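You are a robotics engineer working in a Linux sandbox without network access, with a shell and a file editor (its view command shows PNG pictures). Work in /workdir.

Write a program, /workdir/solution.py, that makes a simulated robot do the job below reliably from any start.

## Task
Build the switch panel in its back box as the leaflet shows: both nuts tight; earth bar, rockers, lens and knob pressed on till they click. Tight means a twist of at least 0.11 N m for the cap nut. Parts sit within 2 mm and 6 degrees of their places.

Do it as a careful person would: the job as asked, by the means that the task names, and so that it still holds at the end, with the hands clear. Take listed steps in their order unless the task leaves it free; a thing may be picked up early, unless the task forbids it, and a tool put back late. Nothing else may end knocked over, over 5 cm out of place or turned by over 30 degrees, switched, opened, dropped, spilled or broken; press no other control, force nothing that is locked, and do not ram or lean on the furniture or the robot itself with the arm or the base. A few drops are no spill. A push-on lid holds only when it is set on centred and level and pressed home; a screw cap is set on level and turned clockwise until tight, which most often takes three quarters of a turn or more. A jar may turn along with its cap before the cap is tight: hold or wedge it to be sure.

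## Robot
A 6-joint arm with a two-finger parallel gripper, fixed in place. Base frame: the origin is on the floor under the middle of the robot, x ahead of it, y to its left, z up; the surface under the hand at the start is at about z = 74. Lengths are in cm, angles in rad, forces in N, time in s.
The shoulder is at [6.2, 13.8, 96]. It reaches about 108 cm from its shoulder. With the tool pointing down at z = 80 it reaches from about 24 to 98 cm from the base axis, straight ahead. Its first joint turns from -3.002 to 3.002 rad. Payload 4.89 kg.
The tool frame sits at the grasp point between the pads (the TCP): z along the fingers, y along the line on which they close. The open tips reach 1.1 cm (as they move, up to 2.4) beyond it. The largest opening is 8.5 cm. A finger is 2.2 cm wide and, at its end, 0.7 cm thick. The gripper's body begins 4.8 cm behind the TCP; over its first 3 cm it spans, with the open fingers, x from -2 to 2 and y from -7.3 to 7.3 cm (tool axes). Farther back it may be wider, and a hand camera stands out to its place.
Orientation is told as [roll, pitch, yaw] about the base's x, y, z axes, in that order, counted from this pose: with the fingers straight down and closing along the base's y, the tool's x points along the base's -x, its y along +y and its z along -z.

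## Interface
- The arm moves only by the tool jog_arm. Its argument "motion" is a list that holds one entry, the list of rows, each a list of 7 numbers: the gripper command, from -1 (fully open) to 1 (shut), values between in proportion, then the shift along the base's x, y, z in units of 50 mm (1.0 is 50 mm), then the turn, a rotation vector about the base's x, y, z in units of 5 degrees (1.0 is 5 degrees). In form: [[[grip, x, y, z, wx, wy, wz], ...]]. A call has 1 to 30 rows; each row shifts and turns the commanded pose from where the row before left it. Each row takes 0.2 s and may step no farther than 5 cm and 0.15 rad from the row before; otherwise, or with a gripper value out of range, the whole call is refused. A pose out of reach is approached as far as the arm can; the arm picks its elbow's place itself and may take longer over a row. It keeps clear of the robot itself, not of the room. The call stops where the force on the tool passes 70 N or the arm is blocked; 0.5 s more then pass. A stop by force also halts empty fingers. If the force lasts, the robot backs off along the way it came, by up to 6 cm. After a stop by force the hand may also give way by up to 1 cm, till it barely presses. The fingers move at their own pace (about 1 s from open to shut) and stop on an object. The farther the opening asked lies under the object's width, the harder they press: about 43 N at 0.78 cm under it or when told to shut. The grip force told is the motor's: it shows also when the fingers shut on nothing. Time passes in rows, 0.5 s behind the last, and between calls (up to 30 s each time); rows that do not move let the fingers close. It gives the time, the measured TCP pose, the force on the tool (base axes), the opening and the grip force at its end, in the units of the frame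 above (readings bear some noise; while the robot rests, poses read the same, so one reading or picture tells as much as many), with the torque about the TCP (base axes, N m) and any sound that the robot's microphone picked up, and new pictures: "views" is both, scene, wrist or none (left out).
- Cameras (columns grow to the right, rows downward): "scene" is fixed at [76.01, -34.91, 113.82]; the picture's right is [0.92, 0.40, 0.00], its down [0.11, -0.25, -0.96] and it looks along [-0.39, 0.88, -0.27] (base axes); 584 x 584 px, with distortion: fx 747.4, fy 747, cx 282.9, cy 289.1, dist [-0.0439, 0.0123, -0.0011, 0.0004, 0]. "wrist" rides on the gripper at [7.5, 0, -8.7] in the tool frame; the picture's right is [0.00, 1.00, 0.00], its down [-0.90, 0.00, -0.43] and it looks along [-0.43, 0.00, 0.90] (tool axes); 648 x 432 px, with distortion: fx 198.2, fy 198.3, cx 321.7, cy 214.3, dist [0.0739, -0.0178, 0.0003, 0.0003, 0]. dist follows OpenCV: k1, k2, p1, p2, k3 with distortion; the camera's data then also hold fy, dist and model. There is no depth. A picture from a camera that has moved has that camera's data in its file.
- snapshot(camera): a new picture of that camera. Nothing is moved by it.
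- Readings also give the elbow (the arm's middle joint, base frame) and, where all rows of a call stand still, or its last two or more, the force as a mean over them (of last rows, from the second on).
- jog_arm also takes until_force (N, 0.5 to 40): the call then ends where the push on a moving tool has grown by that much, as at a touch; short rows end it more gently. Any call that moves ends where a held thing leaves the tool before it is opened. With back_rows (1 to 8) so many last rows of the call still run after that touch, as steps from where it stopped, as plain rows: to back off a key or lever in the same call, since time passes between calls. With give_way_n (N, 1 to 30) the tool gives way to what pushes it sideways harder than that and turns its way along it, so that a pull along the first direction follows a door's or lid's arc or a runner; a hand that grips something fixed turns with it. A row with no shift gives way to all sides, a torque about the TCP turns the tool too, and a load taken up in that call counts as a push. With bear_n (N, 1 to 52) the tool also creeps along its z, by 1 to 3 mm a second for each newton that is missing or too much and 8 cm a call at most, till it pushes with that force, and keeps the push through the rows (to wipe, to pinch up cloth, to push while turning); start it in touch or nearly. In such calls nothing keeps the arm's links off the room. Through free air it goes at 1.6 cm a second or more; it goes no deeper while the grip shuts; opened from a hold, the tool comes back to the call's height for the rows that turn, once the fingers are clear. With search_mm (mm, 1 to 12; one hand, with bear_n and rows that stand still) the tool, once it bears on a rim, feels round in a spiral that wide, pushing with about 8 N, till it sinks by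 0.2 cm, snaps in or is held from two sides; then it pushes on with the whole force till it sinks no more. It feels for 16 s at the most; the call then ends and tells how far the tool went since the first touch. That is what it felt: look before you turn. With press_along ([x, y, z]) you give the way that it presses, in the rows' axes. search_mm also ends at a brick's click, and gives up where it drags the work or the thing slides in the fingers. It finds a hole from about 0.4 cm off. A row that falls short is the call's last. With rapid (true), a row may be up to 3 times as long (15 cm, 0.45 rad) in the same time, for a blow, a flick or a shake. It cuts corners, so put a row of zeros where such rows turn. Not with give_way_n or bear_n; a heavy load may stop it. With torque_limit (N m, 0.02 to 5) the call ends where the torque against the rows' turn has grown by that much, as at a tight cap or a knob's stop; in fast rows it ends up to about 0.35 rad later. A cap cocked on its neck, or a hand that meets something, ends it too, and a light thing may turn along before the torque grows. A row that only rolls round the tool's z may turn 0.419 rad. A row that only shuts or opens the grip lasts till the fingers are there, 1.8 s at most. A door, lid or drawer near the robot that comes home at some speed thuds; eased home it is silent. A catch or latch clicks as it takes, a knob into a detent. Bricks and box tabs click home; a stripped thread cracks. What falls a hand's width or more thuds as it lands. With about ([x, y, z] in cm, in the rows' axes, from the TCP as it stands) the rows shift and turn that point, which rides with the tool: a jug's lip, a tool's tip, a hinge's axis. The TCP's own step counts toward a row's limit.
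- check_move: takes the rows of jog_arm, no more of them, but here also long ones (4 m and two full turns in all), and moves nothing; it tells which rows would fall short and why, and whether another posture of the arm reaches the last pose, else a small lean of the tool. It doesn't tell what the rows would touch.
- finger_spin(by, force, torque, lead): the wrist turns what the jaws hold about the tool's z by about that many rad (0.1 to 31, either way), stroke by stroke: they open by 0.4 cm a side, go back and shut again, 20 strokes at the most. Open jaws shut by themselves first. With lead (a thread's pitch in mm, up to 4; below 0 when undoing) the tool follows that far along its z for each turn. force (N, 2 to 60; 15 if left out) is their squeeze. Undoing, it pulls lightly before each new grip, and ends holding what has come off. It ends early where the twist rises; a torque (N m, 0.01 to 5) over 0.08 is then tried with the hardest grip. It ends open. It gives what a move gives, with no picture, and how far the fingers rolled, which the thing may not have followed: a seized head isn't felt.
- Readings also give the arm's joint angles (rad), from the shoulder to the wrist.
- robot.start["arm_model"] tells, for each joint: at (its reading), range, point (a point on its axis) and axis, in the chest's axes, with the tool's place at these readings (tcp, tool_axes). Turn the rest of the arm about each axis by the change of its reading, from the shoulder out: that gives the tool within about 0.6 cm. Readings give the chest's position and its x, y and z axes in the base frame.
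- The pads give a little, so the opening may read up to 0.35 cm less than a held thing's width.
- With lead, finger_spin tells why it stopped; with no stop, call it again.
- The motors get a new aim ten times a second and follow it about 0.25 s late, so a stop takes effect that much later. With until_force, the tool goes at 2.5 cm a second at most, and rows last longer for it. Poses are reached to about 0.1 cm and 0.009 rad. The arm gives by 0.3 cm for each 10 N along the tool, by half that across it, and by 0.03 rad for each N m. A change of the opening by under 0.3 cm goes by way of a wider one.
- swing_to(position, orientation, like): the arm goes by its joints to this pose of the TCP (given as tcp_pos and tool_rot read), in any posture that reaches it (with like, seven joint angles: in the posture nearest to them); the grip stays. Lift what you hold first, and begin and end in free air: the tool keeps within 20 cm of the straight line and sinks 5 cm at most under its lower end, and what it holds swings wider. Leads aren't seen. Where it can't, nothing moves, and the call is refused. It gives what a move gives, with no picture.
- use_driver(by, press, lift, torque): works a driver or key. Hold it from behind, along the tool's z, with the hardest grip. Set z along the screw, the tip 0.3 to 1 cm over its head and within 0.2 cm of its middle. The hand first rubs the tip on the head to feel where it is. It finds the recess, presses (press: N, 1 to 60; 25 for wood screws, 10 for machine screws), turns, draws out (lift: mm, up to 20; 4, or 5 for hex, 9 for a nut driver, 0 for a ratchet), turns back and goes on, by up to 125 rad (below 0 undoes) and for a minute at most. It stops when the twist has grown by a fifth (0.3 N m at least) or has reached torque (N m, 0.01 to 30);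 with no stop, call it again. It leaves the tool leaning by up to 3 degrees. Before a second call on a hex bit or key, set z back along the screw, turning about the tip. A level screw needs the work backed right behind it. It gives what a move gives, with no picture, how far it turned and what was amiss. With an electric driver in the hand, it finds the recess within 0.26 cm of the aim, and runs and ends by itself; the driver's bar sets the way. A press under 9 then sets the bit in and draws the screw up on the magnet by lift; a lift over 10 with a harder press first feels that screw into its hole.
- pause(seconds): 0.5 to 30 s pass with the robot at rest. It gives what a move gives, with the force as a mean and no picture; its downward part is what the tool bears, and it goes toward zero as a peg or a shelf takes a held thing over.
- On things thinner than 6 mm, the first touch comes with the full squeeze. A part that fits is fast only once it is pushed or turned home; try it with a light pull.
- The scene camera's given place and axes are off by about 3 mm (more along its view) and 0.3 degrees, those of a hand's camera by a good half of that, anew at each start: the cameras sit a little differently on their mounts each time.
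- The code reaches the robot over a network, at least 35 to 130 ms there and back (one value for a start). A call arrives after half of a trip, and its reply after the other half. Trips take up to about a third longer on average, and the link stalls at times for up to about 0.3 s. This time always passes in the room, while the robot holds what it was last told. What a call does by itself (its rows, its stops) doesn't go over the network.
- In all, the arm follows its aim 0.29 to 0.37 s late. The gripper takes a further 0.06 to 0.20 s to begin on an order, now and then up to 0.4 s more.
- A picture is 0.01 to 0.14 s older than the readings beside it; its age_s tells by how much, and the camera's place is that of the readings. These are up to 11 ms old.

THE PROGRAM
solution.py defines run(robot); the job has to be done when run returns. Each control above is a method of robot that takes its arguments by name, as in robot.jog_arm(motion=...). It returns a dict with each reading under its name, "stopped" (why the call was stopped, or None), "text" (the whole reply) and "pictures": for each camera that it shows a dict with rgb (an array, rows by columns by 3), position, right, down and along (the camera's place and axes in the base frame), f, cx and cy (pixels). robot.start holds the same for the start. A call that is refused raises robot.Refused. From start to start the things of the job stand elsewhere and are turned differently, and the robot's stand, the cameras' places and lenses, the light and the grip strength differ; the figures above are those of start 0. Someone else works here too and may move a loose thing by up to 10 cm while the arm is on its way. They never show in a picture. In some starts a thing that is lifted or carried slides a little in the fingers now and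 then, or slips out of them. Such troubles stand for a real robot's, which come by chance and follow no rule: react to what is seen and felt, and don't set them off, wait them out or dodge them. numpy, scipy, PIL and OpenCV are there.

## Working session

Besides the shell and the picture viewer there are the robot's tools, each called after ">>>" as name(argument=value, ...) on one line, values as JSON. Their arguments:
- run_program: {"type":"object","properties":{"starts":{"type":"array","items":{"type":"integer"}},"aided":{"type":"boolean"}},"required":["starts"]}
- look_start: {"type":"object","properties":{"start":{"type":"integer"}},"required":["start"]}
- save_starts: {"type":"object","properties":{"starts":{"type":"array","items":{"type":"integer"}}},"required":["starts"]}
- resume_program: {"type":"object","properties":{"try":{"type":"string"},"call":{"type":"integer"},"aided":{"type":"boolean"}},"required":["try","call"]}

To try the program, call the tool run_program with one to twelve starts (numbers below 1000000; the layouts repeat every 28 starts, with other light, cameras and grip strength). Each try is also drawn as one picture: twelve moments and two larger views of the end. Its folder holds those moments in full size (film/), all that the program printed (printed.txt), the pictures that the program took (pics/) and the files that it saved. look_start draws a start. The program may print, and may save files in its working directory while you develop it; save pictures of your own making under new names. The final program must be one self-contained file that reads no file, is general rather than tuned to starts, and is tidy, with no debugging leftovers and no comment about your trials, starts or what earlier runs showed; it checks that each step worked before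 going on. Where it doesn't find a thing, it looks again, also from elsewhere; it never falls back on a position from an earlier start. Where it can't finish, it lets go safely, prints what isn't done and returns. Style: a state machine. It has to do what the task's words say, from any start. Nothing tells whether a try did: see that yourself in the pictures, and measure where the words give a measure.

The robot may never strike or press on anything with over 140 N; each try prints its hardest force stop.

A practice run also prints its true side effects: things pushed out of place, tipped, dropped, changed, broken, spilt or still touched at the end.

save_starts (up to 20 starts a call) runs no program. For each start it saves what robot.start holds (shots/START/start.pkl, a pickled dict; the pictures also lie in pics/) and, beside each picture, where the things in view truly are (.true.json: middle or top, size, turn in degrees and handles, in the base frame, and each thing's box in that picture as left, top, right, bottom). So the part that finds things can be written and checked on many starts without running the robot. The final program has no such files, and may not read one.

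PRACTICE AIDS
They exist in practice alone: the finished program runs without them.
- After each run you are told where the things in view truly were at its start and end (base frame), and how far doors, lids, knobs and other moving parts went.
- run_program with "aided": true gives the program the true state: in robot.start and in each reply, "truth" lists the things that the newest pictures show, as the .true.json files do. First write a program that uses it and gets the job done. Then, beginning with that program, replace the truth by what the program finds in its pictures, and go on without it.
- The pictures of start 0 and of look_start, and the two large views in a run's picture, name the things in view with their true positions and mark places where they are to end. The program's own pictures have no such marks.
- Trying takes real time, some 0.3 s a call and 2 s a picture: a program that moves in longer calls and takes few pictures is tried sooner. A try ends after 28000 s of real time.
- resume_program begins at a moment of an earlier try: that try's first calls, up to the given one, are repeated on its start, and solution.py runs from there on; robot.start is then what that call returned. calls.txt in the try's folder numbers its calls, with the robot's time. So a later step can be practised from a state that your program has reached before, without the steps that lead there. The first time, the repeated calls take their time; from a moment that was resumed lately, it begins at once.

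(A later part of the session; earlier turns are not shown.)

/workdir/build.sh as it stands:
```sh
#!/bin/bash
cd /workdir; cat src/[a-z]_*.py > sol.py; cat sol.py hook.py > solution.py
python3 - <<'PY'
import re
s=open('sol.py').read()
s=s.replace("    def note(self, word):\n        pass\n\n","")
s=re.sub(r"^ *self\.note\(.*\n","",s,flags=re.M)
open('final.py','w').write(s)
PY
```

```bash
cd /workdir && ./build.sh && cp safe_026.py solution.py && sed -n 1,460p final.py
```

```text
"""Builds the switch panel in its back box, part by part, as the leaflet shows.

Lengths are in cm, angles in rad, forces in N. Poses are 4 x 4 matrices in the base frame.
A part's own frame has its origin in the middle of its underside and z up.
"""
import re
from collections import Counter
from copy import copy
from dataclasses import dataclass, replace
from enum import Enum, auto
from functools import lru_cache
from itertools import product

import cv2
import numpy as np
from scipy import ndimage
from scipy.spatial.transform import Rotation

TABLE = 74.0
UP = np.array([0.0, 0.0, 1.0])


# ---------------------------------------------------------------- geometry

def turn(vector):
    return Rotation.from_rotvec(vector).as_matrix()


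def turn_between(start, end):
    return Rotation.from_matrix(end[:3, :3] @ start[:3, :3].T).as_rotvec()


def frame(position=(0, 0, 0), rotation=np.eye(3)):
    pose = np.eye(4)
    pose[:3, :3], pose[:3, 3] = rotation, position
    return pose


def flat(x, y, z=0.0, yaw=0.0):
    return frame((x, y, z), turn(UP * yaw))


def raised(pose, height):
    return flat(0, 0, height) @ pose


def inverse(pose):
    return frame(-pose[:3, :3].T @ pose[:3, 3], pose[:3, :3].T)


def apply(pose, points):
    return np.asarray(points, float) @ pose[:3, :3].T + pose[:3, 3]


def nudge(step):
    """The pose of a small shift (first three numbers) and turn (last three)."""
    return frame(step[:3], turn(step[3:6]))


def heading(pose):
    """The turn about the vertical, told by the y axis, about which tools and parts are tilted."""
    return np.arctan2(-pose[0, 1], pose[1, 1])


def apart(one, other):
    return np.linalg.norm(one[:2, 3] - other[:2, 3])


def wrap(angle, period=2 * np.pi):
    return (angle + period / 2) % period - period / 2


def block(half_x, half_y, low, high, x=0.0, y=0.0):
    return [[x - half_x, y - half_y, low], [x + half_x, y + half_y, high]]


def corners(low, high):
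    return np.array(list(product(*zip(low, high))))


def crosses(blocks, points, eye, margin=0.0):
    """Which of the sight lines from the points to the eye pass through a block."""
    way = eye - points
    way = np.where(abs(way) < 1e-9, 1e-9, way)
    hit = np.zeros(len(points), bool)
    for low, high in np.asarray(blocks, float).reshape(-1, 2, 3):
        a, b = (low - margin - points) / way, (high + margin - points) / way
        hit |= np.minimum(a, b).max(1).clip(0) < np.maximum(a, b).min(1).clip(None, 1)
    return hit


# ---------------------------------------------------------------- the hand

OPEN = 8.5
HAND_DOWN = np.diag([-1.0, 1.0, -1.0])
# A finger from its tip up: half width, thickness, and from where to where.
FINGER = ((1.1, 0.8, 0.0, 0.5), (1.1, 1.45, 0.5, 3.0), (1.95, 2.2, 3.0, 3.9), (1.95, 3.2, 3.9, 11.0))


def tool_pose(position, yaw, tilt=0.0):
    """Fingers down, closing along the turned y; a tilt swings them toward the turned x."""
    return frame(position, turn(UP * yaw) @ turn([0, -tilt, 0]) @ HAND_DOWN)


def tip_length(width):
    """How far the finger tips reach beyond the TCP at an opening."""
    return np.sqrt(5.75 ** 2 - (min(width, OPEN) / 2 - 0.57) ** 2) - 3.3


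def finger_blocks(width):
    """The fingers and their links as blocks in the tool frame."""
    tip, half = tip_length(width), min(width, OPEN) / 2
    slices = [(wide, half + thick, tip - back, tip - front) for wide, thick, front, back in FINGER]
    swing = 0.7 - np.arcsin((half - 0.57) / 5.75)
    knuckle = np.array([3.8 + 3.18 * np.cos(swing - 0.13), 3.18 * np.sin(swing - 0.13) - 8.35])
    link = np.linspace((half + 3.2, tip - 4.7), knuckle + (0, 0.4), 5)
    slices += [(1.2, max(near[0], far[0]), min(far[1], knuckle[1]) - 0.8, near[1]) for near, far in zip(link, link[1:])]
    return [block(2.0, 3.8, -9.0, -4.8)] + [block(wide, (out - half) / 2, back, front, y=side * (out + half) / 2)
                                            for side, (wide, out, back, front) in product((-1, 1), slices)]


BODY_BLOCKS = [block(3.8, 3.8, -30.5, -7.8),              # palm and wrist
               block(3.2, 1.6, -12.5, -7.9, x=6.7),       # camera
               block(1.6, 2.0, -11.7, -7.5, x=-5.1)]      # cable box


def skin(blocks, spacing):
    """Points spread over the faces of blocks."""
    points = []
    for low, high in np.array(blocks):
        lines = [np.linspace(a, b, 1 + int(np.ceil((b - a) / spacing))) for a, b in zip(low, high)]
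        grid = np.stack(np.meshgrid(*lines), -1).reshape(-1, 3)
        points.append(grid[(np.isclose(grid, low) | np.isclose(grid, high)).any(1)])
    return np.vstack(points)


@lru_cache(maxsize=None)
def hand_points(*widths):
    """Points on the hand, in the tool frame, with the fingers at each of these openings."""
    return np.vstack([skin(BODY_BLOCKS, 1.5)] + [skin(finger_blocks(width), 0.6) for width in set(widths)])


SHOULDER = np.array([6.1, 0.0, 96.0])
WRIST_POINTS = skin([block(8.0, 4.0, -4.0, 4.0, x=-7.5)], 2.0)


def wrist_frame(tool):
    """The pose of the link behind the hand: its x points to the hand, its y along the axes of the arm's big joints."""
    wrist = tool[:3, 3] - 24.2 * tool[:3, 2]
    x, y = (wrist - SHOULDER)[:2]
    first = np.arctan2(y, x) - np.arcsin(13.35 / max(np.hypot(x, y), 13.4))
    side = np.array([-np.sin(first), np.cos(first), 0.0])
    link = np.cross(tool[:3, 2], side)
    link /= np.linalg.norm(link)
    return frame(wrist, np.c_[link, side, np.cross(link, side)])


def posture(tool):
    """How far the arm is stretched at a tool pose, and the angles of its first and last joints."""
    wrist = wrist_frame(tool)
    link, side = wrist[:3, :2].T
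    return (np.linalg.norm(apply(wrist, (-10, -13.35, 0)) - SHOULDER), np.arctan2(-side[0], side[1]),
            np.arctan2(link @ tool[:3, 1], -link @ tool[:3, 0]))


def with_wrist(tool, points):
    """Points of the tool frame and points on the link behind the hand, in the base frame."""
    return np.vstack([apply(tool, points), apply(wrist_frame(tool), WRIST_POINTS)])


def reachable(tool, spare=0.0):
    stretch, _, last = posture(tool)
    return 22 < stretch < 81.1 - spare and abs(last) < 3.0 - 0.1 * spare


def way(start, goal, stride=2.5):
    """Tool poses along a straight line, turning the way round that the last joint allows."""
    (_, first, last), (_, first_then, last_then) = posture(start), posture(goal)
    yaw = wrap(heading(goal) - heading(start))
    yaw += 2 * np.pi * np.round((first_then - first - last_then + last - yaw) / (2 * np.pi))
    lean = Rotation.from_matrix(start[:3, :3].T @ turn(-UP * yaw) @ goal[:3, :3]).as_rotvec()
    shift = goal[:3, 3] - start[:3, 3]
    count = int(max(np.linalg.norm(shift) / stride, (abs(yaw) + np.linalg.norm(lean)) / 0.14)) + 1
    return [frame(start[:3, 3] + share * shift, turn(UP * yaw * share) @ start[:3, :3] @ turn(lean * share))
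            for share in np.arange(1, count + 1) / count]


# ---------------------------------------------------------------- the parts

class Shape:
    """A thing's edges, for fitting to pictures, and its solid blocks and rods."""

    def __init__(self):
        self.points, self.tangents = np.zeros((0, 3)), np.zeros((0, 3))
        self.blocks, self.rods = [], []
        self.pose = np.eye(4)       # how it lies

    def _add(self, points, tangents):
        self.points = np.vstack([self.points, points])
        self.tangents = np.vstack([self.tangents, np.broadcast_to(tangents, points.shape)])
        return self

    def line(self, start, end):
        start, way = np.array(start, float), np.subtract(end, start)
        length = np.linalg.norm(way)
        count = int(np.clip(length / 0.3, 2, 24))
        return self._add(start + np.outer(np.arange(1, count + 1) / (count + 1), way), way / length)

    def rectangle(self, half_x, half_y, z, x=0.0):
        for side in (-1, 1):
            self.line((x - half_x, side * half_y, z), (x + half_x, side * half_y, z))
            self.line((x + side * half_x, -half_y, z), (x + side * half_x, half_y, z))
        return self

    def circle(self, radius, z, x=0.0, y=0.0):
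        angle = np.linspace(0, 2 * np.pi, int(6 + 16 * radius), endpoint=False)
        outward = np.c_[np.cos(angle), np.sin(angle), 0 * angle]
        return self._add(outward * radius + (x, y, z), np.cross(UP, outward))

    def posts(self, half_x, half_y, low, high):
        for x in (-half_x, half_x):
            for y in (-half_y, half_y):
                self.line((x, y, low), (x, y, high))
        return self

    def solid(self, half_x, half_y, low, high, x=0.0, y=0.0):
        self.blocks.append(block(half_x, half_y, low, high, x, y))
        return self

    def cuboid(self, half_x, half_y, low, high):
        self.rectangle(half_x, half_y, low).rectangle(half_x, half_y, high)
        return self.posts(half_x, half_y, low, high).solid(half_x, half_y, low, high)

    def walls(self, half_x, half_y, inner_x, inner_y, low, high):
        self.rectangle(half_x, half_y, high).rectangle(inner_x, inner_y, high)
        for side in (-1, 1):
            self.solid(half_x, (half_y - inner_y) / 2, low, high, y=side * (half_y + inner_y) / 2)
            self.solid((half_x - inner_x) / 2, half_y, low, high, x=side * (half_x + inner_x) / 2)
        return self

    def rod(self, radius, low, high, x=0.0):
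        self.rods.append((x, radius, low, high))
        return self

    def tipped(self, rotation):
        """The same shape turned, and laid down with its middle over the origin."""
        points = np.vstack(self.hulls()) @ rotation.T
        low, high = points.min(0), points.max(0)
        other = copy(self)
        other.pose = frame(np.r_[-(low + high)[:2] / 2, -low[2]], rotation)
        return other

    @lru_cache(maxsize=None)
    def hulls(self):
        """The corner points of each of its solids."""
        ring = [(np.cos(angle), np.sin(angle)) for angle in np.arange(12) * np.pi / 6]
        rods = [[(x + radius * c, radius * s, z) for c, s in ring for z in ends] for x, radius, *ends in self.rods]
        return [apply(self.pose, points) for points in [corners(*ends) for ends in self.blocks] + rods]

    @lru_cache(maxsize=None)
    def bounds(self):
        """Upright blocks that enclose its solids."""
        return np.array([(points.min(0), points.max(0)) for points in self.hulls()])

    def extent(self):
        bounds = self.bounds()
        return bounds[:, 0].min(0), bounds[:, 1].max(0)

    def edges(self, eye):
        """Points and tangents of the edges that the shape itself does not hide from the eye."""
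        eye, outer_eye = apply(inverse(self.pose), eye), eye
        points, tangents = [self.points], [self.tangents]
        for x, radius, low, high in self.rods:
            way = eye[:2] - (x, 0)
            spread = np.arccos(radius / max(np.linalg.norm(way), 1.01 * radius))
            heights = np.arange(low + 0.15, high - 0.1, 0.3)
            for angle in np.arctan2(way[1], way[0]) + np.array([-spread, spread]):
                points.append(np.outer(heights, UP) + (x + radius * np.cos(angle), radius * np.sin(angle), 0))
                tangents.append(np.outer(np.ones(len(heights)), UP))
        points, tangents = apply(self.pose, np.vstack(points)), np.vstack(tangents) @ self.pose[:3, :3].T
        shown = ~self.hides(points, outer_eye, -0.02)
        return points[shown], tangents[shown]

    def hides(self, points, eye, margin):
        points, eye = apply(inverse(self.pose), points), apply(inverse(self.pose), eye)
        hidden = crosses(self.blocks, points, eye, margin)
        way = eye - points + 1e-9
        for x, radius, low, high in self.rods:
            a, b = (low - margin - points[:, 2]) / way[:, 2], (high + margin - points[:, 2]) / way[:, 2]
            first, last = np.minimum(a, b).clip(0), np.maximum(a, b).clip(None, 1)
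            offset = points[:, :2] - (x, 0)
            nearest = np.clip(-(offset * way[:, :2]).sum(1) / (way[:, :2] ** 2).sum(1), first, last)
            gap = np.linalg.norm(offset + nearest[:, None] * way[:, :2], axis=1)
            hidden |= (first < last) & (gap < radius + margin)
        return hidden


STUD = 9.6
PITCH = 2.6


def box_shape():
    shape = Shape().solid(12.5, 4.09, 0.0, 0.8).walls(12.5, 4.09, 10.67, 2.9, 0.0, 1.2)
    shape.walls(10.67, 2.9, 8.42, 2.61, 0.0, 4.0)
    for x in (-STUD, STUD):
        shape.rod(0.235, 4.0, 6.45, x)
    return shape


def plate_shape(window_y, bays=0):
    shape = Shape().walls(10.69, 2.89, 7.855, window_y, 0.0, 0.8)
    shape.circle(0.295, 0.8, -STUD).circle(0.295, 0.8, STUD)
    for bay in range(bays):
        shape.rectangle(1.107, 1.652, 0.49, x=(bay - 2.5) * PITCH)
    return shape.solid(7.855, window_y, 0.0, 0.49) if bays else shape


def module_shape():
    shape = Shape().rectangle(1.24, 1.887, 3.34).posts(1.24, 1.89, 2.1, 3.3).solid(1.24, 1.89, 1.8, 3.34)
    shape.rectangle(1.26, 2.22, 1.9).solid(1.26, 2.22, 1.9, 2.02)
    for y in (-2.21, 2.21):
        shape.line((-1.25, y, 2.02), (1.25, y, 2.02))
    shape.rectangle(0.954, 1.477, 0.08).solid(0.954, 1.477, 0.0, 1.8)
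    return shape.posts(1.04, 1.59, 0.2, 1.8).solid(1.04, 1.59, 0.25, 1.8).solid(0.6, 1.0, 3.3, 3.4)


def rocker_shape():
    shape = Shape().rectangle(1.096, 1.69, 0.44).posts(1.096, 1.69, 0.44, 1.46)
    for side in (-1, 1):
        shape.line((-1.096, side * 1.69, 1.46), (1.096, side * 1.69, 1.46)).solid(1.096, 0.02, 1.2, 1.46, y=side * 1.67)
        for end in (-1, 1):
            shape.line((side * 1.096, end * 1.69, 1.46), (side * 1.096, 0, 1.26))
    return shape.solid(1.096, 1.69, 0.44, 1.26).solid(0.6, 1.03, 0.0, 0.44).rectangle(0.6, 1.03, 0.0)


def cap_shape(radius, shoulder, top_radius, top, bore):
    shape = Shape().rod(radius, 0.0, shoulder).rod(top_radius, shoulder, top).circle(bore, 0.0)
    return shape.circle(radius, 0.0).circle(radius, shoulder).circle(top_radius, top)


@dataclass(eq=False)
class Kind:
    """A sort of part. It is fitted with the fingers closing along its y."""
    name: str
    shape: Shape
    colours: tuple          # of its top face
    face: tuple             # half length, half width and height of that face
    hole: tuple = (0, 0)    # half sizes of the face's middle, which has another colour
    round: bool = False
    width: float = 0.0      # between the fingers
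    tips: float = 0.0       # height of the finger tips over its underside
    seat: float = 0.0       # height of its underside over the table when it is home
    entry: float = 0.0      # that height where it first meets its place
    slots: tuple = (0.0,)   # its places along the box
    clicks: bool = False
    rests: tuple = ()       # how it can lie tipped over: turned about its z, then leant about y, in degrees
    lean: float = 0.0       # how far it is tipped over; its top then lies toward x
    righted: 'Kind' = None  # what a turn back about y makes of it
    vague: bool = False     # it lies anyhow; but for a plate, the shape is only a block around it

    @property
    def height(self):
        return self.shape.extent()[1][2]

    @property
    def unpressed(self):
        """About how high its underside stays when it drops into its place."""
        return (self.seat + self.entry) / 2 if self.clicks or self is NUT else self.seat

    @property
    def freedom(self):
        """Which of the shifts and turns can be seen of it on the bench."""
        return (0, 1) if self.round else (0, 1, 5)

    @property
    def upright(self):
        return self.righted.upright if self.righted else self

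    @property
    def period(self):
        """The turn on the bench after which it looks the same, unless it is round."""
        return 2 * np.pi if 0 < self.lean < np.pi else np.pi


@lru_cache(maxsize=None)
def lying(kind):
    """A kind of its own for each way in which a part can lie tipped over."""
    kinds, on_side = [], {}
    for spin, lean in kind.rests:
        shape = kind.shape.tipped(turn([0, np.radians(lean), 0]) @ turn(UP * np.radians(spin)))
        top = shape.extent()[1]
        kinds.append(replace(kind, shape=shape, face=tuple(top), hole=(0, 0), round=kind.round and lean == 180,
                             width=2 * top[1], lean=np.radians(lean), righted=kind if lean < 120 else on_side[spin]))
        on_side[spin] = kinds[-1] if lean <= 90 else on_side[spin]
    return kinds


def module_kind(name, shape, colour, slots, hole, rests):
    return Kind(name, shape, (colour,), (1.23, 1.87, 3.4), hole, width=3.8, tips=2.3, seat=2.7, entry=4.8,
                slots=slots, rests=((90, 69), (90, 103)) + rests)


CAP_RESTS = ((0, 90), (0, 180))
PALE = ('white', 'grey')        # white looks grey in the hand's shadow
SWITCH_SLOTS = (-1.5 * PITCH, -0.5 * PITCH, 0.5 * PITCH)
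BOX = Kind('back box', box_shape(), ('black', 'grey'), (10.67, 2.9, 4.0))
BAR = Kind('earth bar', Shape().cuboid(3.6, 0.63, 0.0, 1.42).rectangle(3.3, 0.35, 1.42), ('green', 'brass'),
           (3.6, 0.63, 1.42), width=1.3, tips=0.45, seat=0.8, entry=1.6, clicks=True, rests=((90, 90), (90, 180)))
GRID = Kind('grid', plate_shape(2.28, bays=6), ('blue',), (10.69, 2.89, 0.8), (7.6, 1.9),
            width=5.8, tips=0.15, seat=4.0, entry=6.5)
SWITCH = module_kind('switch', module_shape().rectangle(0.663, 1.083, 3.4), 'black', SWITCH_SLOTS, (0, 0),
                     ((0, 83), (0, 180)))
OUTLET = module_kind('outlet', module_shape().circle(0.2, 3.4, y=-0.95).circle(0.2, 3.4).circle(0.2, 3.4, y=0.95),
                     'cream', (2.5 * PITCH,), (0.3, 1.2), ((0, 86), (0, 180)))
DIMMER = module_kind('dimmer', module_shape().rod(0.3, 3.4, 4.4), 'grey', (1.5 * PITCH,), (0.6, 0.6),
                     ((0, 90), (90, 148)))
LAMP = module_kind('lamp', module_shape().rod(0.58, 3.4, 4.1), 'orange', (-2.5 * PITCH,), (0.8, 0.8),
                   ((0, 90), (0, 180), (90, 149)))
COVER = Kind('cover', plate_shape(1.99), PALE, (10.69, 2.89, 0.8), (7.85, 1.99),
             width=5.8, tips=0.15, seat=4.8, entry=6.5)
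NUT = Kind('cap nut', cap_shape(0.745, 1.41, 0.6, 1.62, 0.25), PALE, (0.68, 0.68, 1.55), round=True,
           width=1.5, tips=0.35, seat=5.6, entry=6.5, slots=(-STUD, STUD), rests=CAP_RESTS)
ROCKER = Kind('rocker', rocker_shape(), PALE, (1.1, 1.69, 1.36), width=3.4, tips=0.6, seat=5.7, entry=6.1,
              slots=SWITCH_SLOTS, clicks=True, rests=((90, 34), (0, 90), (90, 90), (0, 180)))
KNOB = Kind('knob', cap_shape(1.0, 1.35, 0.88, 1.52, 0.33), PALE, (0.97, 0.97, 1.4), round=True,
            width=2.0, tips=0.4, seat=6.1, entry=7.1, slots=DIMMER.slots, clicks=True, rests=CAP_RESTS)
LENS = Kind('lens', cap_shape(0.89, 1.04, 0.69, 1.3, 0.65), ('red',), (0.86, 0.86, 1.1), round=True,
            width=1.8, tips=0.3, seat=6.1, entry=6.95, slots=LAMP.slots, clicks=True, rests=CAP_RESTS)

LEAFLET = (BAR, GRID, SWITCH, OUTLET, DIMMER, LAMP, COVER, NUT, ROCKER, KNOB, LENS)
PLAINEST_FIRST = (GRID, COVER, LAMP, OUTLET, SWITCH, DIMMER, BAR, ROCKER, LENS, KNOB, NUT)


@dataclass(eq=False)
class Thing:
    kind: Kind
    pose: np.ndarray
    score: float = 0.0
    sure: bool = True       # how it lies needs no closer look
    handled: bool = False   # the fingers have been at it, so it may lie anyhow

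    @property
    def astray(self):
        """Whether it lies otherwise than on the bench in one of its rests."""
        return self.kind.vague or self.pose[2, 3] > TABLE + 0.3

    @property
    def top(self):
        return apply(self.pose, corners(*self.kind.shape.extent()))[:, 2].max() - TABLE


# ---------------------------------------------------------------- pictures

# Log brightness, log red/green and log blue/green against the bench top, then the spread of
# the brightness and that of the tint.
COLOURS = {
    'bench': (-0.10, 0.00, 0.00, 0.35, 0.06),
    'white': (0.48, 0.21, -0.17, 0.16, 0.06),
    'cream': (0.25, 0.26, -0.31, 0.25, 0.05),
    'grey': (-0.10, 0.18, -0.16, 0.22, 0.06),
```

```bash
cd /workdir && sed -n 460,1000p final.py
```

```text
    'grey': (-0.10, 0.18, -0.16, 0.22, 0.06),
    'black': (-1.10, 0.19, -0.12, 0.40, 0.09),
    'blue': (-0.45, -0.11, 0.32, 0.40, 0.11),
    'orange': (-0.30, 0.80, -0.85, 0.40, 0.17),
    'red': (-1.00, 1.45, -0.20, 0.50, 0.33),
    'green': (-0.35, -0.25, -0.45, 0.40, 0.18),
    'brass': (0.15, 0.22, -0.70, 0.30, 0.14),
    'wood': (-0.15, 0.52, -0.55, 0.35, 0.11),
}


def sample(image, pixels, how=cv2.INTER_LINEAR):
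    """The image's values at a two-dimensional array of pixel positions."""
    return cv2.remap(image, pixels.astype(np.float32), None, how)


class View:
    """A picture with its camera.

    The mount corrects the camera's given pose. The tint is that of the bench in this camera's pictures, if known.
    """

    def __init__(self, picture, tool=None, width=OPEN, mount=np.eye(4), tint=None):
        self.image = np.asarray(picture['rgb'], np.float32)[..., :3]
        axes = Rotation.from_matrix(np.array([picture[axis] for axis in ('right', 'down', 'along')], float).T)
        self.given = frame(picture['position'], axes.as_matrix())
        self.pose = self.given @ mount
        self.focal = np.array([picture['f'], picture.get('fy', picture['f'])], float)
        self.centre = np.array([picture['cx'], picture['cy']], float) - 0.5
        self.distortion = np.array(picture.get('dist', np.zeros(5)), float)
        self.tool, self.width, self.tint = tool, width, tint
        # Where the background is the floor, and where it is anything but the bench's top.
        self.floor = self.beyond = np.zeros(self.image.shape[:2], np.uint8)
        self._colours = None

    @property
    def eye(self):
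        return self.pose[:3, 3]

    def project(self, points, pose=None):
        """Pixel positions of points; those far outside the field of view get a position off the picture."""
        local = apply(inverse(self.pose if pose is None else pose), points)
        depth = np.maximum(local[..., 2], 1e-3)
        x, y = local[..., 0] / depth, local[..., 1] / depth
        square = x * x + y * y
        k1, k2, p1, p2, k3 = self.distortion
        gain = 1 + square * (k1 + square * (k2 + square * k3))
        bent = np.stack([x * gain + 2 * p1 * x * y + p2 * (square + 2 * x * x),
                         y * gain + 2 * p2 * x * y + p1 * (square + 2 * y * y)], -1)
        return np.where(square[..., None] < 3.2, bent * self.focal + self.centre, -100.0)

    def ground(self):
        """For each pixel, the point that it looks at in the plane of the bench's top."""
        size = self.image.shape[1::-1]
        pixels = np.dstack(np.meshgrid(*[np.arange(1.5, count, 4) for count in size]))
        rays = cv2.undistortPoints(((pixels - self.centre) / self.focal).reshape(-1, 1, 2), np.eye(3), self.distortion)
        rays = np.c_[rays[:, 0], np.ones(len(rays))] @ self.pose[:3, :3].T
        points = self.eye + rays * (TABLE - self.eye[2]) / rays[:, 2:].clip(None, -0.01)
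        return cv2.resize(points.reshape(*pixels.shape[:2], 3), size)

    def shows(self, points):
        """Which of the points are in the picture and not behind the hand."""
        pixels = self.project(points)
        shown = ((pixels > 4) & (pixels < np.array(self.image.shape[1::-1]) - 5)).all(1)
        if self.tool is not None:
            back = inverse(self.tool)
            shown[shown] = ~crosses(finger_blocks(self.width), apply(back, points[shown]), apply(back, self.eye), 0.12)
        return shown

    def colour(self, *names):
        """For each pixel, the chance that it has one of these colours."""
        if self._colours is None:
            self._colours = self._sort_colours()
        return sum(self._colours[name].astype(np.float32) for name in names) / 255

    def _bench_tint(self, warm, cool):
        """The commonest tint near the known one; with none known, the bluest of the common tints is the bench's."""
        counts = cv2.GaussianBlur(np.histogram2d(warm, cool, 100, [[-0.5, 0.5]] * 2)[0], (0, 0), 2.5)
        tints = np.mgrid[-0.495:0.5:0.01, -0.495:0.5:0.01].transpose(1, 2, 0)
        if self.tint is None:
            common = tints[(counts == cv2.dilate(counts, np.ones((9, 9)))) & (counts >= 0.07 * counts.max())]
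            self.tint = common[np.argmax(common[:, 1] - common[:, 0])]
        near = np.linalg.norm(tints - self.tint, axis=2) < 0.09
        return tints[near][counts[near].argmax()].astype(np.float32)

    def _sort_colours(self):
        red, green, blue = np.log(cv2.GaussianBlur(self.image, (0, 0), 0.6) + 4).transpose(2, 0, 1)
        warm, cool = red - green, blue - green
        tint = self._bench_tint(warm[green > 3.9], cool[green > 3.9])
        warm, cool = warm - tint[0], cool - tint[1]
        bench = ((np.hypot(warm, cool) < 0.06) & (green > 3.7)).astype(np.float32)
        if not bench.any():
            return {name: np.zeros(green.shape, np.uint8) for name in COLOURS}

        def spread(image):
            return cv2.resize(cv2.GaussianBlur(cv2.resize(image, (40, 30), interpolation=cv2.INTER_AREA), (0, 0), 3),
                              image.shape[::-1])

        bright = green - (spread(green * bench) + 0.02 * np.median(green[bench > 0])) / (spread(bench) + 0.02)
        glare = self.image.min(2) > 230
        bright[glare], warm[glare], cool[glare] = COLOURS['white'][:3]
        distance = np.array([((bright - level) / light) ** 2 + ((warm - a) ** 2 + (cool - b) ** 2) / tint ** 2
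                             for level, a, b, light, tint in COLOURS.values()], np.float32)
        chance = np.exp(-0.5 * (distance - distance.min(0).clip(None, 16)).clip(None, 60))
        chance *= 255 / chance.sum(0).clip(1)
        return dict(zip(COLOURS, chance.astype(np.uint8)))

    def covered_by(self, things, margin=0.1):
        """A mask of the pixels that these things take up."""
        mask = np.zeros(self.image.shape[:2], np.uint8)
        for thing in things:
            for low, high in thing.kind.shape.bounds():
                cuts = np.linspace(low[0] - margin, high[0] + margin, 2 + int((high[0] - low[0]) / 5))
                for ends in zip(cuts, cuts[1:]):
                    corners = [(x, y, z) for x in ends for y in (low[1] - margin, high[1] + margin)
                               for z in (low[2], high[2])]
                    pixels = self.project(apply(thing.pose, corners))
                    if pixels.min() > -100:
                        cv2.fillConvexPoly(mask, cv2.convexHull(pixels.round().astype(np.int32)), 1)
        return mask

    def edge_offsets(self, pixels, normals, reach):
        """How far along each normal the nearest clear edge lies, and how strong it is."""
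        steps = np.arange(-reach - 1, reach + 1.01, 0.25)
        across = pixels[:, None] + steps[None, :, None] * normals[:, None]
        along = (normals[:, ::-1] * (-1, 1))[:, None]
        profile = sum(sample(self.image, across + side * along, cv2.INTER_CUBIC) for side in (-1, 0, 1)) / 3
        slope = np.linalg.norm(profile[:, 4:] - profile[:, :-4], axis=2)
        steps, middle = steps[3:-3], slope[:, 1:-1]
        peaks = np.where((middle >= slope[:, :-2]) & (middle > slope[:, 2:]), middle * np.exp(-(steps / reach) ** 2), 0)
        best, rows = peaks.argmax(1), np.arange(len(pixels))
        before, top, after = (slope[rows, best + k] for k in range(3))
        shift = 0.125 * (before - after) / np.minimum(before - 2 * top + after, -1e-6)
        return steps[best] + shift.clip(-0.25, 0.25), np.where(peaks.max(1) > 0, top, 0)


# ---------------------------------------------------------------- finding things

def visible(points, view, things):
    """Which of the points a view shows, past the hand and these things."""
    shown = view.shows(points)
    for thing in things:
        back = inverse(thing.pose)
        shown &= ~thing.kind.shape.hides(apply(back, points), apply(back, view.eye), 0.03)
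    return shown


def edge_misses(shape, pose, view, reach, others):
    """The shape's edge points in a view, their normals there, and how far off the picture's edges are."""
    points, tangents = shape.edges(apply(inverse(pose), view.eye))
    world = apply(pose, points)
    shown = visible(world, view, others)
    if shown.sum() < 5:
        return None
    world = world[shown]
    pixels = view.project(world)
    way = view.project(apply(pose, (points + 0.01 * tangents)[shown])) - pixels
    normals = way[:, ::-1] * (1, -1) / np.linalg.norm(way, axis=1, keepdims=True).clip(1e-9)
    span = max(1.3, reach * view.focal[0] / np.linalg.norm(pose[:3, 3] - view.eye))
    return (world, pixels, normals, span) + view.edge_offsets(pixels, normals, span)


def fit_edges(shape, pose, views, free=(0, 1, 5), reaches=(0.3, 0.2, 0.12, 0.06, 0.06), others=(), calibrate=False):
    """Moves a pose, and if asked the camera's mount, until the shape's edges lie on those of the pictures.

    Returns the pose and the share of its edge points that lie on an edge.
    """
    small, support = 1e-4, 0.0
    steps = np.eye(6) * small
    stiffness = np.array([1, 1, 1, 3, 3, 3.0])
    damping = np.diag(np.r_[stiffness[list(free)], 4 * stiffness if calibrate else []])
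    for reach in reaches:
        rows, misses, weights, scales = [], [], [], []
        for view in views:
            found = edge_misses(shape, pose, view, reach, others)
            if found is None:
                continue
            world, pixels, normals, span, offsets, strength = found
            moved = [view.project(apply(pose @ nudge(steps[k]) @ inverse(pose), world)) for k in free]
            if calibrate:
                moved += [view.project(world, view.pose @ nudge(step)) for step in steps]
            rows.append(np.stack([((there - pixels) * normals).sum(1) / small for there in moved], 1))
            misses.append(offsets)
            weights.append(np.where(strength > 4, strength.clip(None, 30) / 30, 0))
            scales.append(np.full(len(offsets), max(0.3, span / 5)))
        if not rows:
            return pose, 0.0
        rows, misses, weights, scales = map(np.concatenate, (rows, misses, weights, scales))
        weights = weights * (abs(rows).max(1) < 1e4)
        trust = weights
        for _ in range(8):
            change = np.linalg.solve(rows.T @ (rows * trust[:, None]) + damping, rows.T @ (misses * trust))
            left = misses - rows @ change
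            trust = weights / (1 + (left / scales) ** 2)
        step = np.zeros(6)
        step[list(free)] = change[:len(free)]
        pose = pose @ nudge(step)
        if calibrate:
            for view in views:
                view.pose = view.pose @ nudge(change[len(free):])
        support = np.mean((abs(left) < 0.6) & (weights > 0))
    return pose, support


class Chart:
    """A level grid of cells around a pose, onto which pictures are laid."""

    def __init__(self, pose, half_x, half_y, cell=0.2):
        self.pose, self.cell = pose, cell
        self.x, self.y = np.meshgrid(np.arange(-half_x, half_x, cell), np.arange(-half_y, half_y, cell))
        self.allowed = True     # the cells in which things are sought

    def points(self, z):
        return apply(self.pose, np.dstack([self.x, self.y, np.full(self.x.shape, z)]))

    def colour(self, views, names, z, known=(), bare=False):
        """The share of these colours at a height, steep and near views first, and where any view sees.

        Known things are left out and, with bare, so is all that is seen against the floor.
        """
        points = self.points(z)
        coarse = points[1::3, 1::3]
        total, weights = np.zeros(self.x.shape), np.zeros(self.x.shape)
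        for view in views:
            way = view.eye - coarse
            shown = view.shows(coarse.reshape(-1, 3)).reshape(coarse.shape[:2])
            weight = shown * way[..., 2] ** 2 / (way ** 2).sum(2) ** 2
            if weight.any():
                pixels = view.project(points)
                weight = cv2.resize(weight, self.x.shape[::-1], interpolation=cv2.INTER_NEAREST) * (pixels.min(2) > 0)
                weight *= 1 - sample(view.covered_by(known) | (view.floor & bare), pixels, cv2.INTER_NEAREST)
                total += weight * sample(view.colour(*names), pixels)
                weights += weight
        return (total / (weights + 1e-12)).astype(np.float32), (weights > 0).astype(np.float32)

    def mean(self, image, outer, inner, yaw, rounded=False):
        """The image's mean between two rectangles or circles around each cell."""
        count = int(np.hypot(*outer) / self.cell) + 1
        x, y = np.meshgrid(*[np.arange(-count, count + 1) * self.cell] * 2)
        x, y = abs(x * np.cos(yaw) + y * np.sin(yaw)), abs(y * np.cos(yaw) - x * np.sin(yaw))

        def within(half):
            depth = half[0] - np.hypot(x, y) if rounded else np.minimum(half[0] - x, half[1] - y)
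            return (depth / self.cell + 0.5).clip(0, 1) * (half[0] > 0)

        kernel = within(outer) - within(inner)
        return cv2.filter2D(image, -1, (kernel / kernel.sum()).astype(np.float32), borderType=cv2.BORDER_CONSTANT)

    def silhouette(self, hulls, eye, z):
        """The cells at a height that solids cover as the eye sees them."""
        back, mask = inverse(self.pose), np.zeros(self.x.shape, np.uint8)
        eye = apply(back, eye)
        for points in hulls:
            points = apply(back, points)
            points += (eye - points) * (z - points[:, 2:]) / (eye[2] - points[:, 2:])
            cells = (points[:, :2] - (self.x[0, 0], self.y[0, 0])) / self.cell
            cv2.fillConvexPoly(mask, cv2.convexHull((8 * cells).round().astype(np.int32)), 1, shift=3)
        return mask.astype(np.float32)

    def peaks(self, scores, yaws, least, count, spacing):
        """The best poses, with their scores, from one image of scores for each yaw."""
        best, which = np.max(scores, 0) * self.allowed, np.argmax(scores, 0)
        found = []
        while len(found) < count and best.max() > least:
            cell = np.unravel_index(best.argmax(), best.shape)
            found.append((self.pose @ flat(self.x[cell], self.y[cell], 0, yaws[which[cell]]), float(best[cell])))
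            best[np.hypot(self.x - self.x[cell], self.y - self.y[cell]) < spacing] = -1
        return found


def box_guesses(view, pose, half_x, half_y):
    """Likely poses of the box: a dark top on a wooden base that stands on the bench."""
    chart = Chart(pose, half_x, half_y, 0.4)
    dark, wood, bench = (chart.colour([view], names, z)[0]
                         for names, z in ((('black',), 4.0), (('wood', 'brass'), 1.0), (('bench',), 0.0)))
    yaws = np.arange(0, np.pi, 0.06)
    scores = [chart.mean(dark, (10.4, 2.7), (0, 0), yaw) * chart.mean(wood, (12.5, 4.1), (10.9, 3.1), yaw)
              * (chart.mean(bench, (14.5, 6), (13, 4.6), yaw) + 0.2) for yaw in yaws]
    return chart.peaks(scores, yaws, 0.03, 2, 12)


def top_guesses(kind, views, chart, known, count):
    """Likely poses of a kind, from the colour and size of its top face."""
    half, height = np.array(kind.face[:2]), kind.face[2]
< truncated lines 285-289 >
...und)
        scores.append(chart.mean(colour, *face) / chart.mean(seen, *face).clip(0.7)
                      - chart.mean(colour, *ring) / chart.mean(seen, *ring).clip(0.3))
    return chart.peaks(scores, yaws, 0.2, count, 1.5 * half.min() + 0.5)


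def match_outline(kind, pose, views, known):
    """The poses near a guess that put a part's outline best on what is not bench, best first."""
    half = np.array(kind.face[:2])
    body = apply(kind.shape.pose, kind.shape.points[::max(1, len(kind.shape.points) // 70)])
    body = body - np.c_[0.06 * np.sign(body[:, :2]), np.zeros(len(body))]
    angle = np.linspace(0, 2 * np.pi, 24, endpoint=False)
    rim = np.c_[np.cos(angle), np.sin(angle)]
    if not kind.round:
        rim /= abs(rim).max(1, keepdims=True)
    face, ring = (np.c_[rim * (half + grown), np.full(len(rim), kind.face[2])] for grown in (-0.15, 0.25))
    shifts = np.stack(np.meshgrid(*[np.arange(-1.05, 1.1, 0.15)] * 2, [0.0]), -1).reshape(-1, 1, 3)
    turns = [0.0] if kind.round else np.arange(-7, 8) * 0.13 / max(1, half.max() / 2) ** 1.3
    scores = np.zeros((len(turns), len(shifts)))
    for view in views:
        covered = view.covered_by(known) > 0
        solid = np.where(covered | view.floor, 0.6, 1 - view.colour('bench'))
        top = np.where(covered, 0.5, view.colour(*kind.colours))
        solid, top = (cv2.GaussianBlur(image.astype(np.float32), (0, 0), 1) for image in (solid, top))
        for points, image, weight in ((body, solid, 0.0 if kind is NUT else 2.0), (face, top, 1.0), (ring, top, -0.5)):
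            shown = view.shows(apply(pose, points))
            if shown.any():
                for row, yaw in enumerate(turns):
                    pixels = view.project(apply(pose @ flat(0, 0, 0, yaw), points[shown]) + shifts)
                    scores[row] += weight * sample(image, pixels).sum(1) / len(points)
    return [flat(*shifts[scores[row].argmax(), 0]) @ pose @ flat(0, 0, 0, turns[row])
            for row in np.argsort(-scores.max(1))[:3]]


def likeness(thing, views, known):
    """How well the pictures show the part's colour on its top face, and the bench round about it."""
    kind, half = thing.kind, np.array(thing.kind.face[:2])
    chart = Chart(thing.pose, *(half + 1.8), 0.1)
    x, y = abs(chart.x), abs(chart.y)
    out = np.hypot(x, y) - half[0] if kind.round else np.maximum(x - half[0], y - half[1])

    def share(cells, names, z, hidden, bare=True):
        colour, seen = chart.colour(views, names, z, hidden, bare)
        return colour[cells].sum() / max(seen[cells].sum(), 0.2 * cells.sum())

    face = share((out < -0.1) & ((x > kind.hole[0]) | (y > kind.hole[1])), kind.colours, kind.face[2], known, False)
    spill = share((out > 0.25) & (out < 0.9), kind.colours, kind.face[2], known + [thing])
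    bench = share((out > 0.4) & (out < 1.8), ('bench',), 0.0, known + [thing])
    return max(0.0, face - spill) * np.clip((bench - 0.25) / 0.4, 0, 1)


def best_views(views, thing, count=3):
    """The nearest and steepest of the views that show a thing."""
    middle = apply(thing.pose, [(0, 0, thing.kind.face[2])])
    return sorted((view for view in views if view.shows(middle)[0]),
                  key=lambda view: np.sum((view.eye - middle) ** 2) / (view.eye[2] - TABLE))[:count]


def refit(kind, pose, views, known):
    """A part on the bench fitted from a pose close to it, with a score for how well the pictures show it."""
    others = [thing for thing in known if apart(thing.pose, pose) < 24]
    pose, support = fit_edges(kind.shape, pose, views, kind.freedom, others=others)
    return Thing(kind, pose, support * likeness(Thing(kind, pose), views, others))


def find(kind, views, chart, known, count):
    """Parts of a kind on the chart, best first; known things are left out of the pictures."""
    found = []
    for guess, _ in top_guesses(kind, views, chart, known, count):
        near = best_views(views, Thing(kind, guess))
        fits = [refit(kind, pose, near, known) for pose in match_outline(kind, guess, near, known)]
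        found.append(max(fits, key=lambda thing: thing.score))
    found.sort(key=lambda thing: -thing.score)
    return [thing for rank, thing in enumerate(found)
            if all(apart(thing.pose, better.pose) > 1.6 * min(kind.face[:2]) for better in found[:rank])]


class Closeup:
    """Pictures of one spot, for telling how a part lies there."""

    def __init__(self, kind, spot, views, known, reach=1.5):
        self.kind, self.reach = kind.upright, reach
        self.known = [thing for thing in known if apart(thing.pose, spot) < 24]
        self.half, self.z = int(7.5 * np.linalg.norm(np.ptp(self.kind.shape.extent(), axis=0))), self.kind.height / 2
        self.chart = Chart(flat(*spot[:3, 3]), *[0.1 * self.half + reach] * 2, 0.1)
        self.views, self.layers = [], []
        for view in views:
            bench, seen = self.chart.colour([view], ('bench',), self.z, self.known)
            seen *= 1 - sample(view.beyond, view.project(self.chart.points(self.z)))
            if view.shows(apply(spot, [self.z * UP]))[0]:
                colour = self.chart.colour([view], kind.colours, self.z)[0]
                self.views.append(view)
                self.layers.append(((1 - bench) * seen, seen, colour * seen))

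    def masks(self, kind, pose):
        lowest = 0.8 * kind.height if self.kind is NUT else 0.0     # a nut's sides mirror the bench
        hulls = [apply(pose, np.maximum(points, (-np.inf, -np.inf, lowest))) for points in kind.shape.hulls()]
        return [self.chart.silhouette(hulls, view.eye, self.z) for view in self.views]

    def guesses(self, kind):
        """The poses that lay a silhouette best over what is not bench."""
        yaws = [0.0] if kind.round else np.arange(0, kind.period - 0.01, np.pi / 18)
        edge = int(round(self.reach / 0.1))
        inner = np.s_[edge:edge + 2 * self.half + 1]
        scores = np.array([sum(cv2.matchTemplate(2 * solid - seen, mask[inner, inner], cv2.TM_CCORR)
                               for mask, (solid, seen, _) in zip(self.masks(kind, pose), self.layers))
                           for pose in (self.chart.pose @ flat(0, 0, 0, yaw) for yaw in yaws)])
        best = scores.max((1, 2))
        peaks = [at for at in np.argsort(-best) if best[at] >= max(best[at - 1], best[(at + 1) % len(yaws)])]
        shifts = [0.1 * np.array(np.unravel_index(score.argmax(), score.shape)[::-1]) - self.reach for score in scores]
        return [self.chart.pose @ flat(*shifts[at], 0, yaws[at]) for at in peaks[:4]]

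    def fit(self, kind, pose):
        """The part fitted from a pose, scored by its edges, its silhouette and its colour."""
        pose, support = fit_edges(kind.shape, pose, self.views, kind.freedom, (0.25, 0.15, 0.1, 0.06), self.known)
        shared = joined = coloured = 0.0
        for mask, (solid, seen, colour) in zip(self.masks(kind, pose), self.layers):
            shared += (mask * solid).sum()
            joined += (mask * seen + (cv2.dilate(mask, np.ones((15, 15))) - mask) * solid).sum()
            coloured += (mask * colour).sum()
        score = support * (shared / max(joined, 1)) ** 2 * min(1.0, 2.5 * coloured / max(shared, 1))
        return Thing(kind, pose, score * (1.6 if self.kind is NUT else 1.0))

    def detail(self, thing):
        """A weight that favours the rest which explains more of the pictures."""
        if self.kind is BAR:
            return 0.3 + self.brass(thing)
        edges = sum(len(thing.kind.shape.edges(apply(inverse(thing.pose), view.eye))[0]) for view in self.views)
        return edges ** 0.3 * (0.5 if thing.kind is NUT and self.streaks(thing) > 0.045 else 1.0)

    def streaks(self, thing):
        """How uneven the brightness is over the middle of a top face; a nut's knurled side is, its top is not."""
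        points = Chart(thing.pose, 0.3, 0.3, 0.06).points(thing.kind.height)
        patches = [np.log(sample(view.image[..., 1], view.project(points)) + 4) for view in self.views]
        return np.median([np.std(patch - cv2.GaussianBlur(patch, (0, 0), 3)) for patch in patches])

    def brass(self, thing):
        """The share of the bar's strip that shows as such."""
        top = thing.pose @ thing.kind.shape.pose
        strip = apply(top, skin([block(3.0, 0.2, BAR.height, BAR.height)], 0.2))
        brass, weights = 0.35 * 0.05, 0.05
        for view in self.views:
            eye = apply(inverse(top), view.eye) - BAR.height * UP
            weight = max(0.0, eye[2] / np.linalg.norm(eye) - 0.15) * view.shows(strip)
            brass += np.mean(weight * (1 - sample(view.colour('green', 'bench'), view.project(strip)[None])[0]))
            weights += np.mean(weight)
        return brass / weights

    def recognise(self, expected=None):
        """The part in the rest that suits the pictures best, or None; in doubt it lies as expected."""
        def merit(thing):
            foreseen = expected and thing.kind is expected.kind and abs(turned(expected, thing)) < 0.6
            return thing.score * self.detail(thing) * (1.1 if foreseen else 1.0)

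        kinds = [self.kind] + lying(self.kind) if self.views else []
        return max((self.fit(kind, pose) for kind in kinds for pose in self.guesses(kind)), key=merit, default=None)


def carve(kind, views, points, known):
    """Which of the points show a part's colour from all sides that see them, and not by a known thing alone."""
    alike = [thing for thing in known if thing.kind is not BOX and set(thing.kind.colours) & set(kind.colours)]
    gaps = np.ones((11, 11) if kind in (BAR, OUTLET, DIMMER, LAMP, NUT) else (3, 3))
    coloured, news = [], np.zeros(len(points), bool)
    for view in views:
        mask = cv2.morphologyEx(np.uint8(view.colour(*kind.colours) > 0.4), cv2.MORPH_OPEN, np.ones((2, 2)))
        mask = cv2.dilate(cv2.morphologyEx(mask, cv2.MORPH_CLOSE, gaps), np.ones((3, 3)))
        cells = tuple(view.project(points).round().astype(int).clip(0, np.array(mask.shape[::-1]) - 1).T[::-1])
        coloured.append(mask[cells] > 0)
        news |= coloured[-1] & ((view.covered_by(alike, 0.2) | view.beyond)[cells] == 0)
    kept = np.flatnonzero(news & (np.sum(coloured, 0) >= 2))
    seen = np.array([visible(points[kept], view, known) for view in views])
    coloured = np.array(coloured)[:, kept]
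    return np.isin(np.arange(len(points)), kept[(seen.sum(0) >= 2) & ~(seen & ~coloured).any(0)])


def lump(kind, views, spot, known, bench):
    """A part near a spot that lies anyhow, on the bench or on other things; or None."""
    size = np.sort(np.ptp(kind.shape.extent(), axis=0))
    chart = Chart(flat(*spot[:2, 3], TABLE), *[8 + size[2] / 2] * 2, 0.2)
    space = np.stack([chart.points(z) for z in np.arange(0.1, 11, 0.2)])
    solid = bench.above(known, space)
    solid[solid] = carve(kind, views, space[solid], known)
    core = ndimage.distance_transform_edt(solid, 0.2) > min(0.3 * size[0], 0.65)
    labels = ndimage.label(core)[0]
    for label in np.argsort(-np.bincount(labels[core], minlength=1))[:3]:
        points = space[solid & (ndimage.distance_transform_edt(labels != label, 0.2) < 0.45 * size[0])]
        if len(points) * 0.2 ** 3 < 0.15 * size.prod():
            break
        middle, sides, angle = cv2.minAreaRect(points[:, :2].astype(np.float32))
        low, level, high = points[:, 2].min() - 0.1, points[:, 2].mean(), points[:, 2].max() + 0.1
        yaw = np.radians(angle + 90 * (sides[0] < sides[1]))
        if not kind.rests:
            return leaning(kind, flat(*middle, level, yaw), views, known)
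        if 0.5 * size[2] < max(sides) < np.linalg.norm(size) + 1.2 and min(sides) < np.hypot(*size[:2]) + 1.2:
            face = (max(sides) / 2 - 0.2, max(min(sides) / 2 - 0.2, 0.4), high - low)
            vague = replace(kind, shape=Shape().solid(*face[:2], 0.0, face[2]), face=face, round=False,
                            width=2 * face[1], tips=level - low, righted=kind, vague=True)
            return Thing(vague, flat(*middle, low, yaw))
    return None


def leaning(kind, middle, views, known):
    """A plate that need not lie level, fitted from a guess of its middle; or None."""
    starts = [middle @ nudge((0, 0, z, roll, 0, 0)) for z in (-1.2, -0.4) for roll in (0, -0.3, 0.3, -0.6, 0.6)]
    pose, support = max((fit_edges(kind.shape, start, views, range(6), (0.8, 0.6, 0.4, 0.25, 0.12, 0.06, 0.06), known)
                         for start in starts), key=lambda fit: fit[1])
    plate = Thing(replace(kind, righted=kind, vague=True), pose, support)
    if plate.top < kind.height + 0.3:
        plate = Thing(kind, flat(*pose[:2, 3], TABLE, heading(pose)), support)
    return plate if support > 0.4 else None


def metallic(view, known):
    """How much each pixel looks like a nut: pale and, against the cover, darker and less even than that."""
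    def blur(image, width):
        return cv2.GaussianBlur(image, (0, 0), width)

    pale = cv2.morphologyEx(view.colour(*PALE), cv2.MORPH_OPEN, np.ones((3, 3)))
    pale *= 1 - view.covered_by([thing for thing in known if thing.kind in (DIMMER, NUT)])
    cover = view.covered_by([thing for thing in known if thing.kind is COVER], 0.05)
    level, weight = blur(np.log(view.image.mean(2) + 4), 0.7), pale * cover
    near, far = (blur(level * weight, width) / (blur(weight, width) + 1e-4) for width in (3, 25))
    shade, streaks = abs(level - far - 0.08) / 0.22, blur(abs(level - near) * weight, 1.5) / 0.07
    return pale * np.where(cover, np.sqrt(shade.clip(0, 1) * streaks.clip(0, 1)), 1)


def perched_nut(views, middles, known, least):
    """A nut that lies anyhow with its middle at one of these points, sought as a ball; or None."""
    radius = NUT.width / 2
    ring = radius * np.array([(np.cos(angle), np.sin(angle), 0) for angle in np.arange(12) * np.pi / 6])
    total = count = 0
    for view in views:
        image, across = metallic(view, known), ring @ view.pose[:3, :3].T
        shown = visible(middles + 0.3 * UP, view, known)
        for size, weight in ((0.3, 0.17), (0.6, 0.33), (0.9, 0.5), (1.6, -0.4)):
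            total += shown * weight * sample(image, view.project(middles[:, None] + size * across)).mean(1)
        count += shown
    scores = total / np.maximum(count, 2)
    if scores.max() < least:
        return None
    near = np.linalg.norm(middles - middles[scores.argmax()], axis=1) < 2 * radius
    middle = np.average(middles, 0, near * (scores - 0.75 * scores.max()).clip(0))
    return Thing(replace(NUT, tips=radius, righted=NUT, vague=True), flat(*middle - radius * UP), scores.max())


def turned(before, after):
    """How far a part has plainly turned on the bench."""
    return 0.0 if before.kind.round else wrap(heading(after.pose) - heading(before.pose), before.kind.period)


def facing_robot(pose):
    """The box's pose with its y pointing away from the robot."""
    return pose if pose[:2, 1] @ pose[:2, 3] > 0 else pose @ flat(0, 0, 0, np.pi)
```

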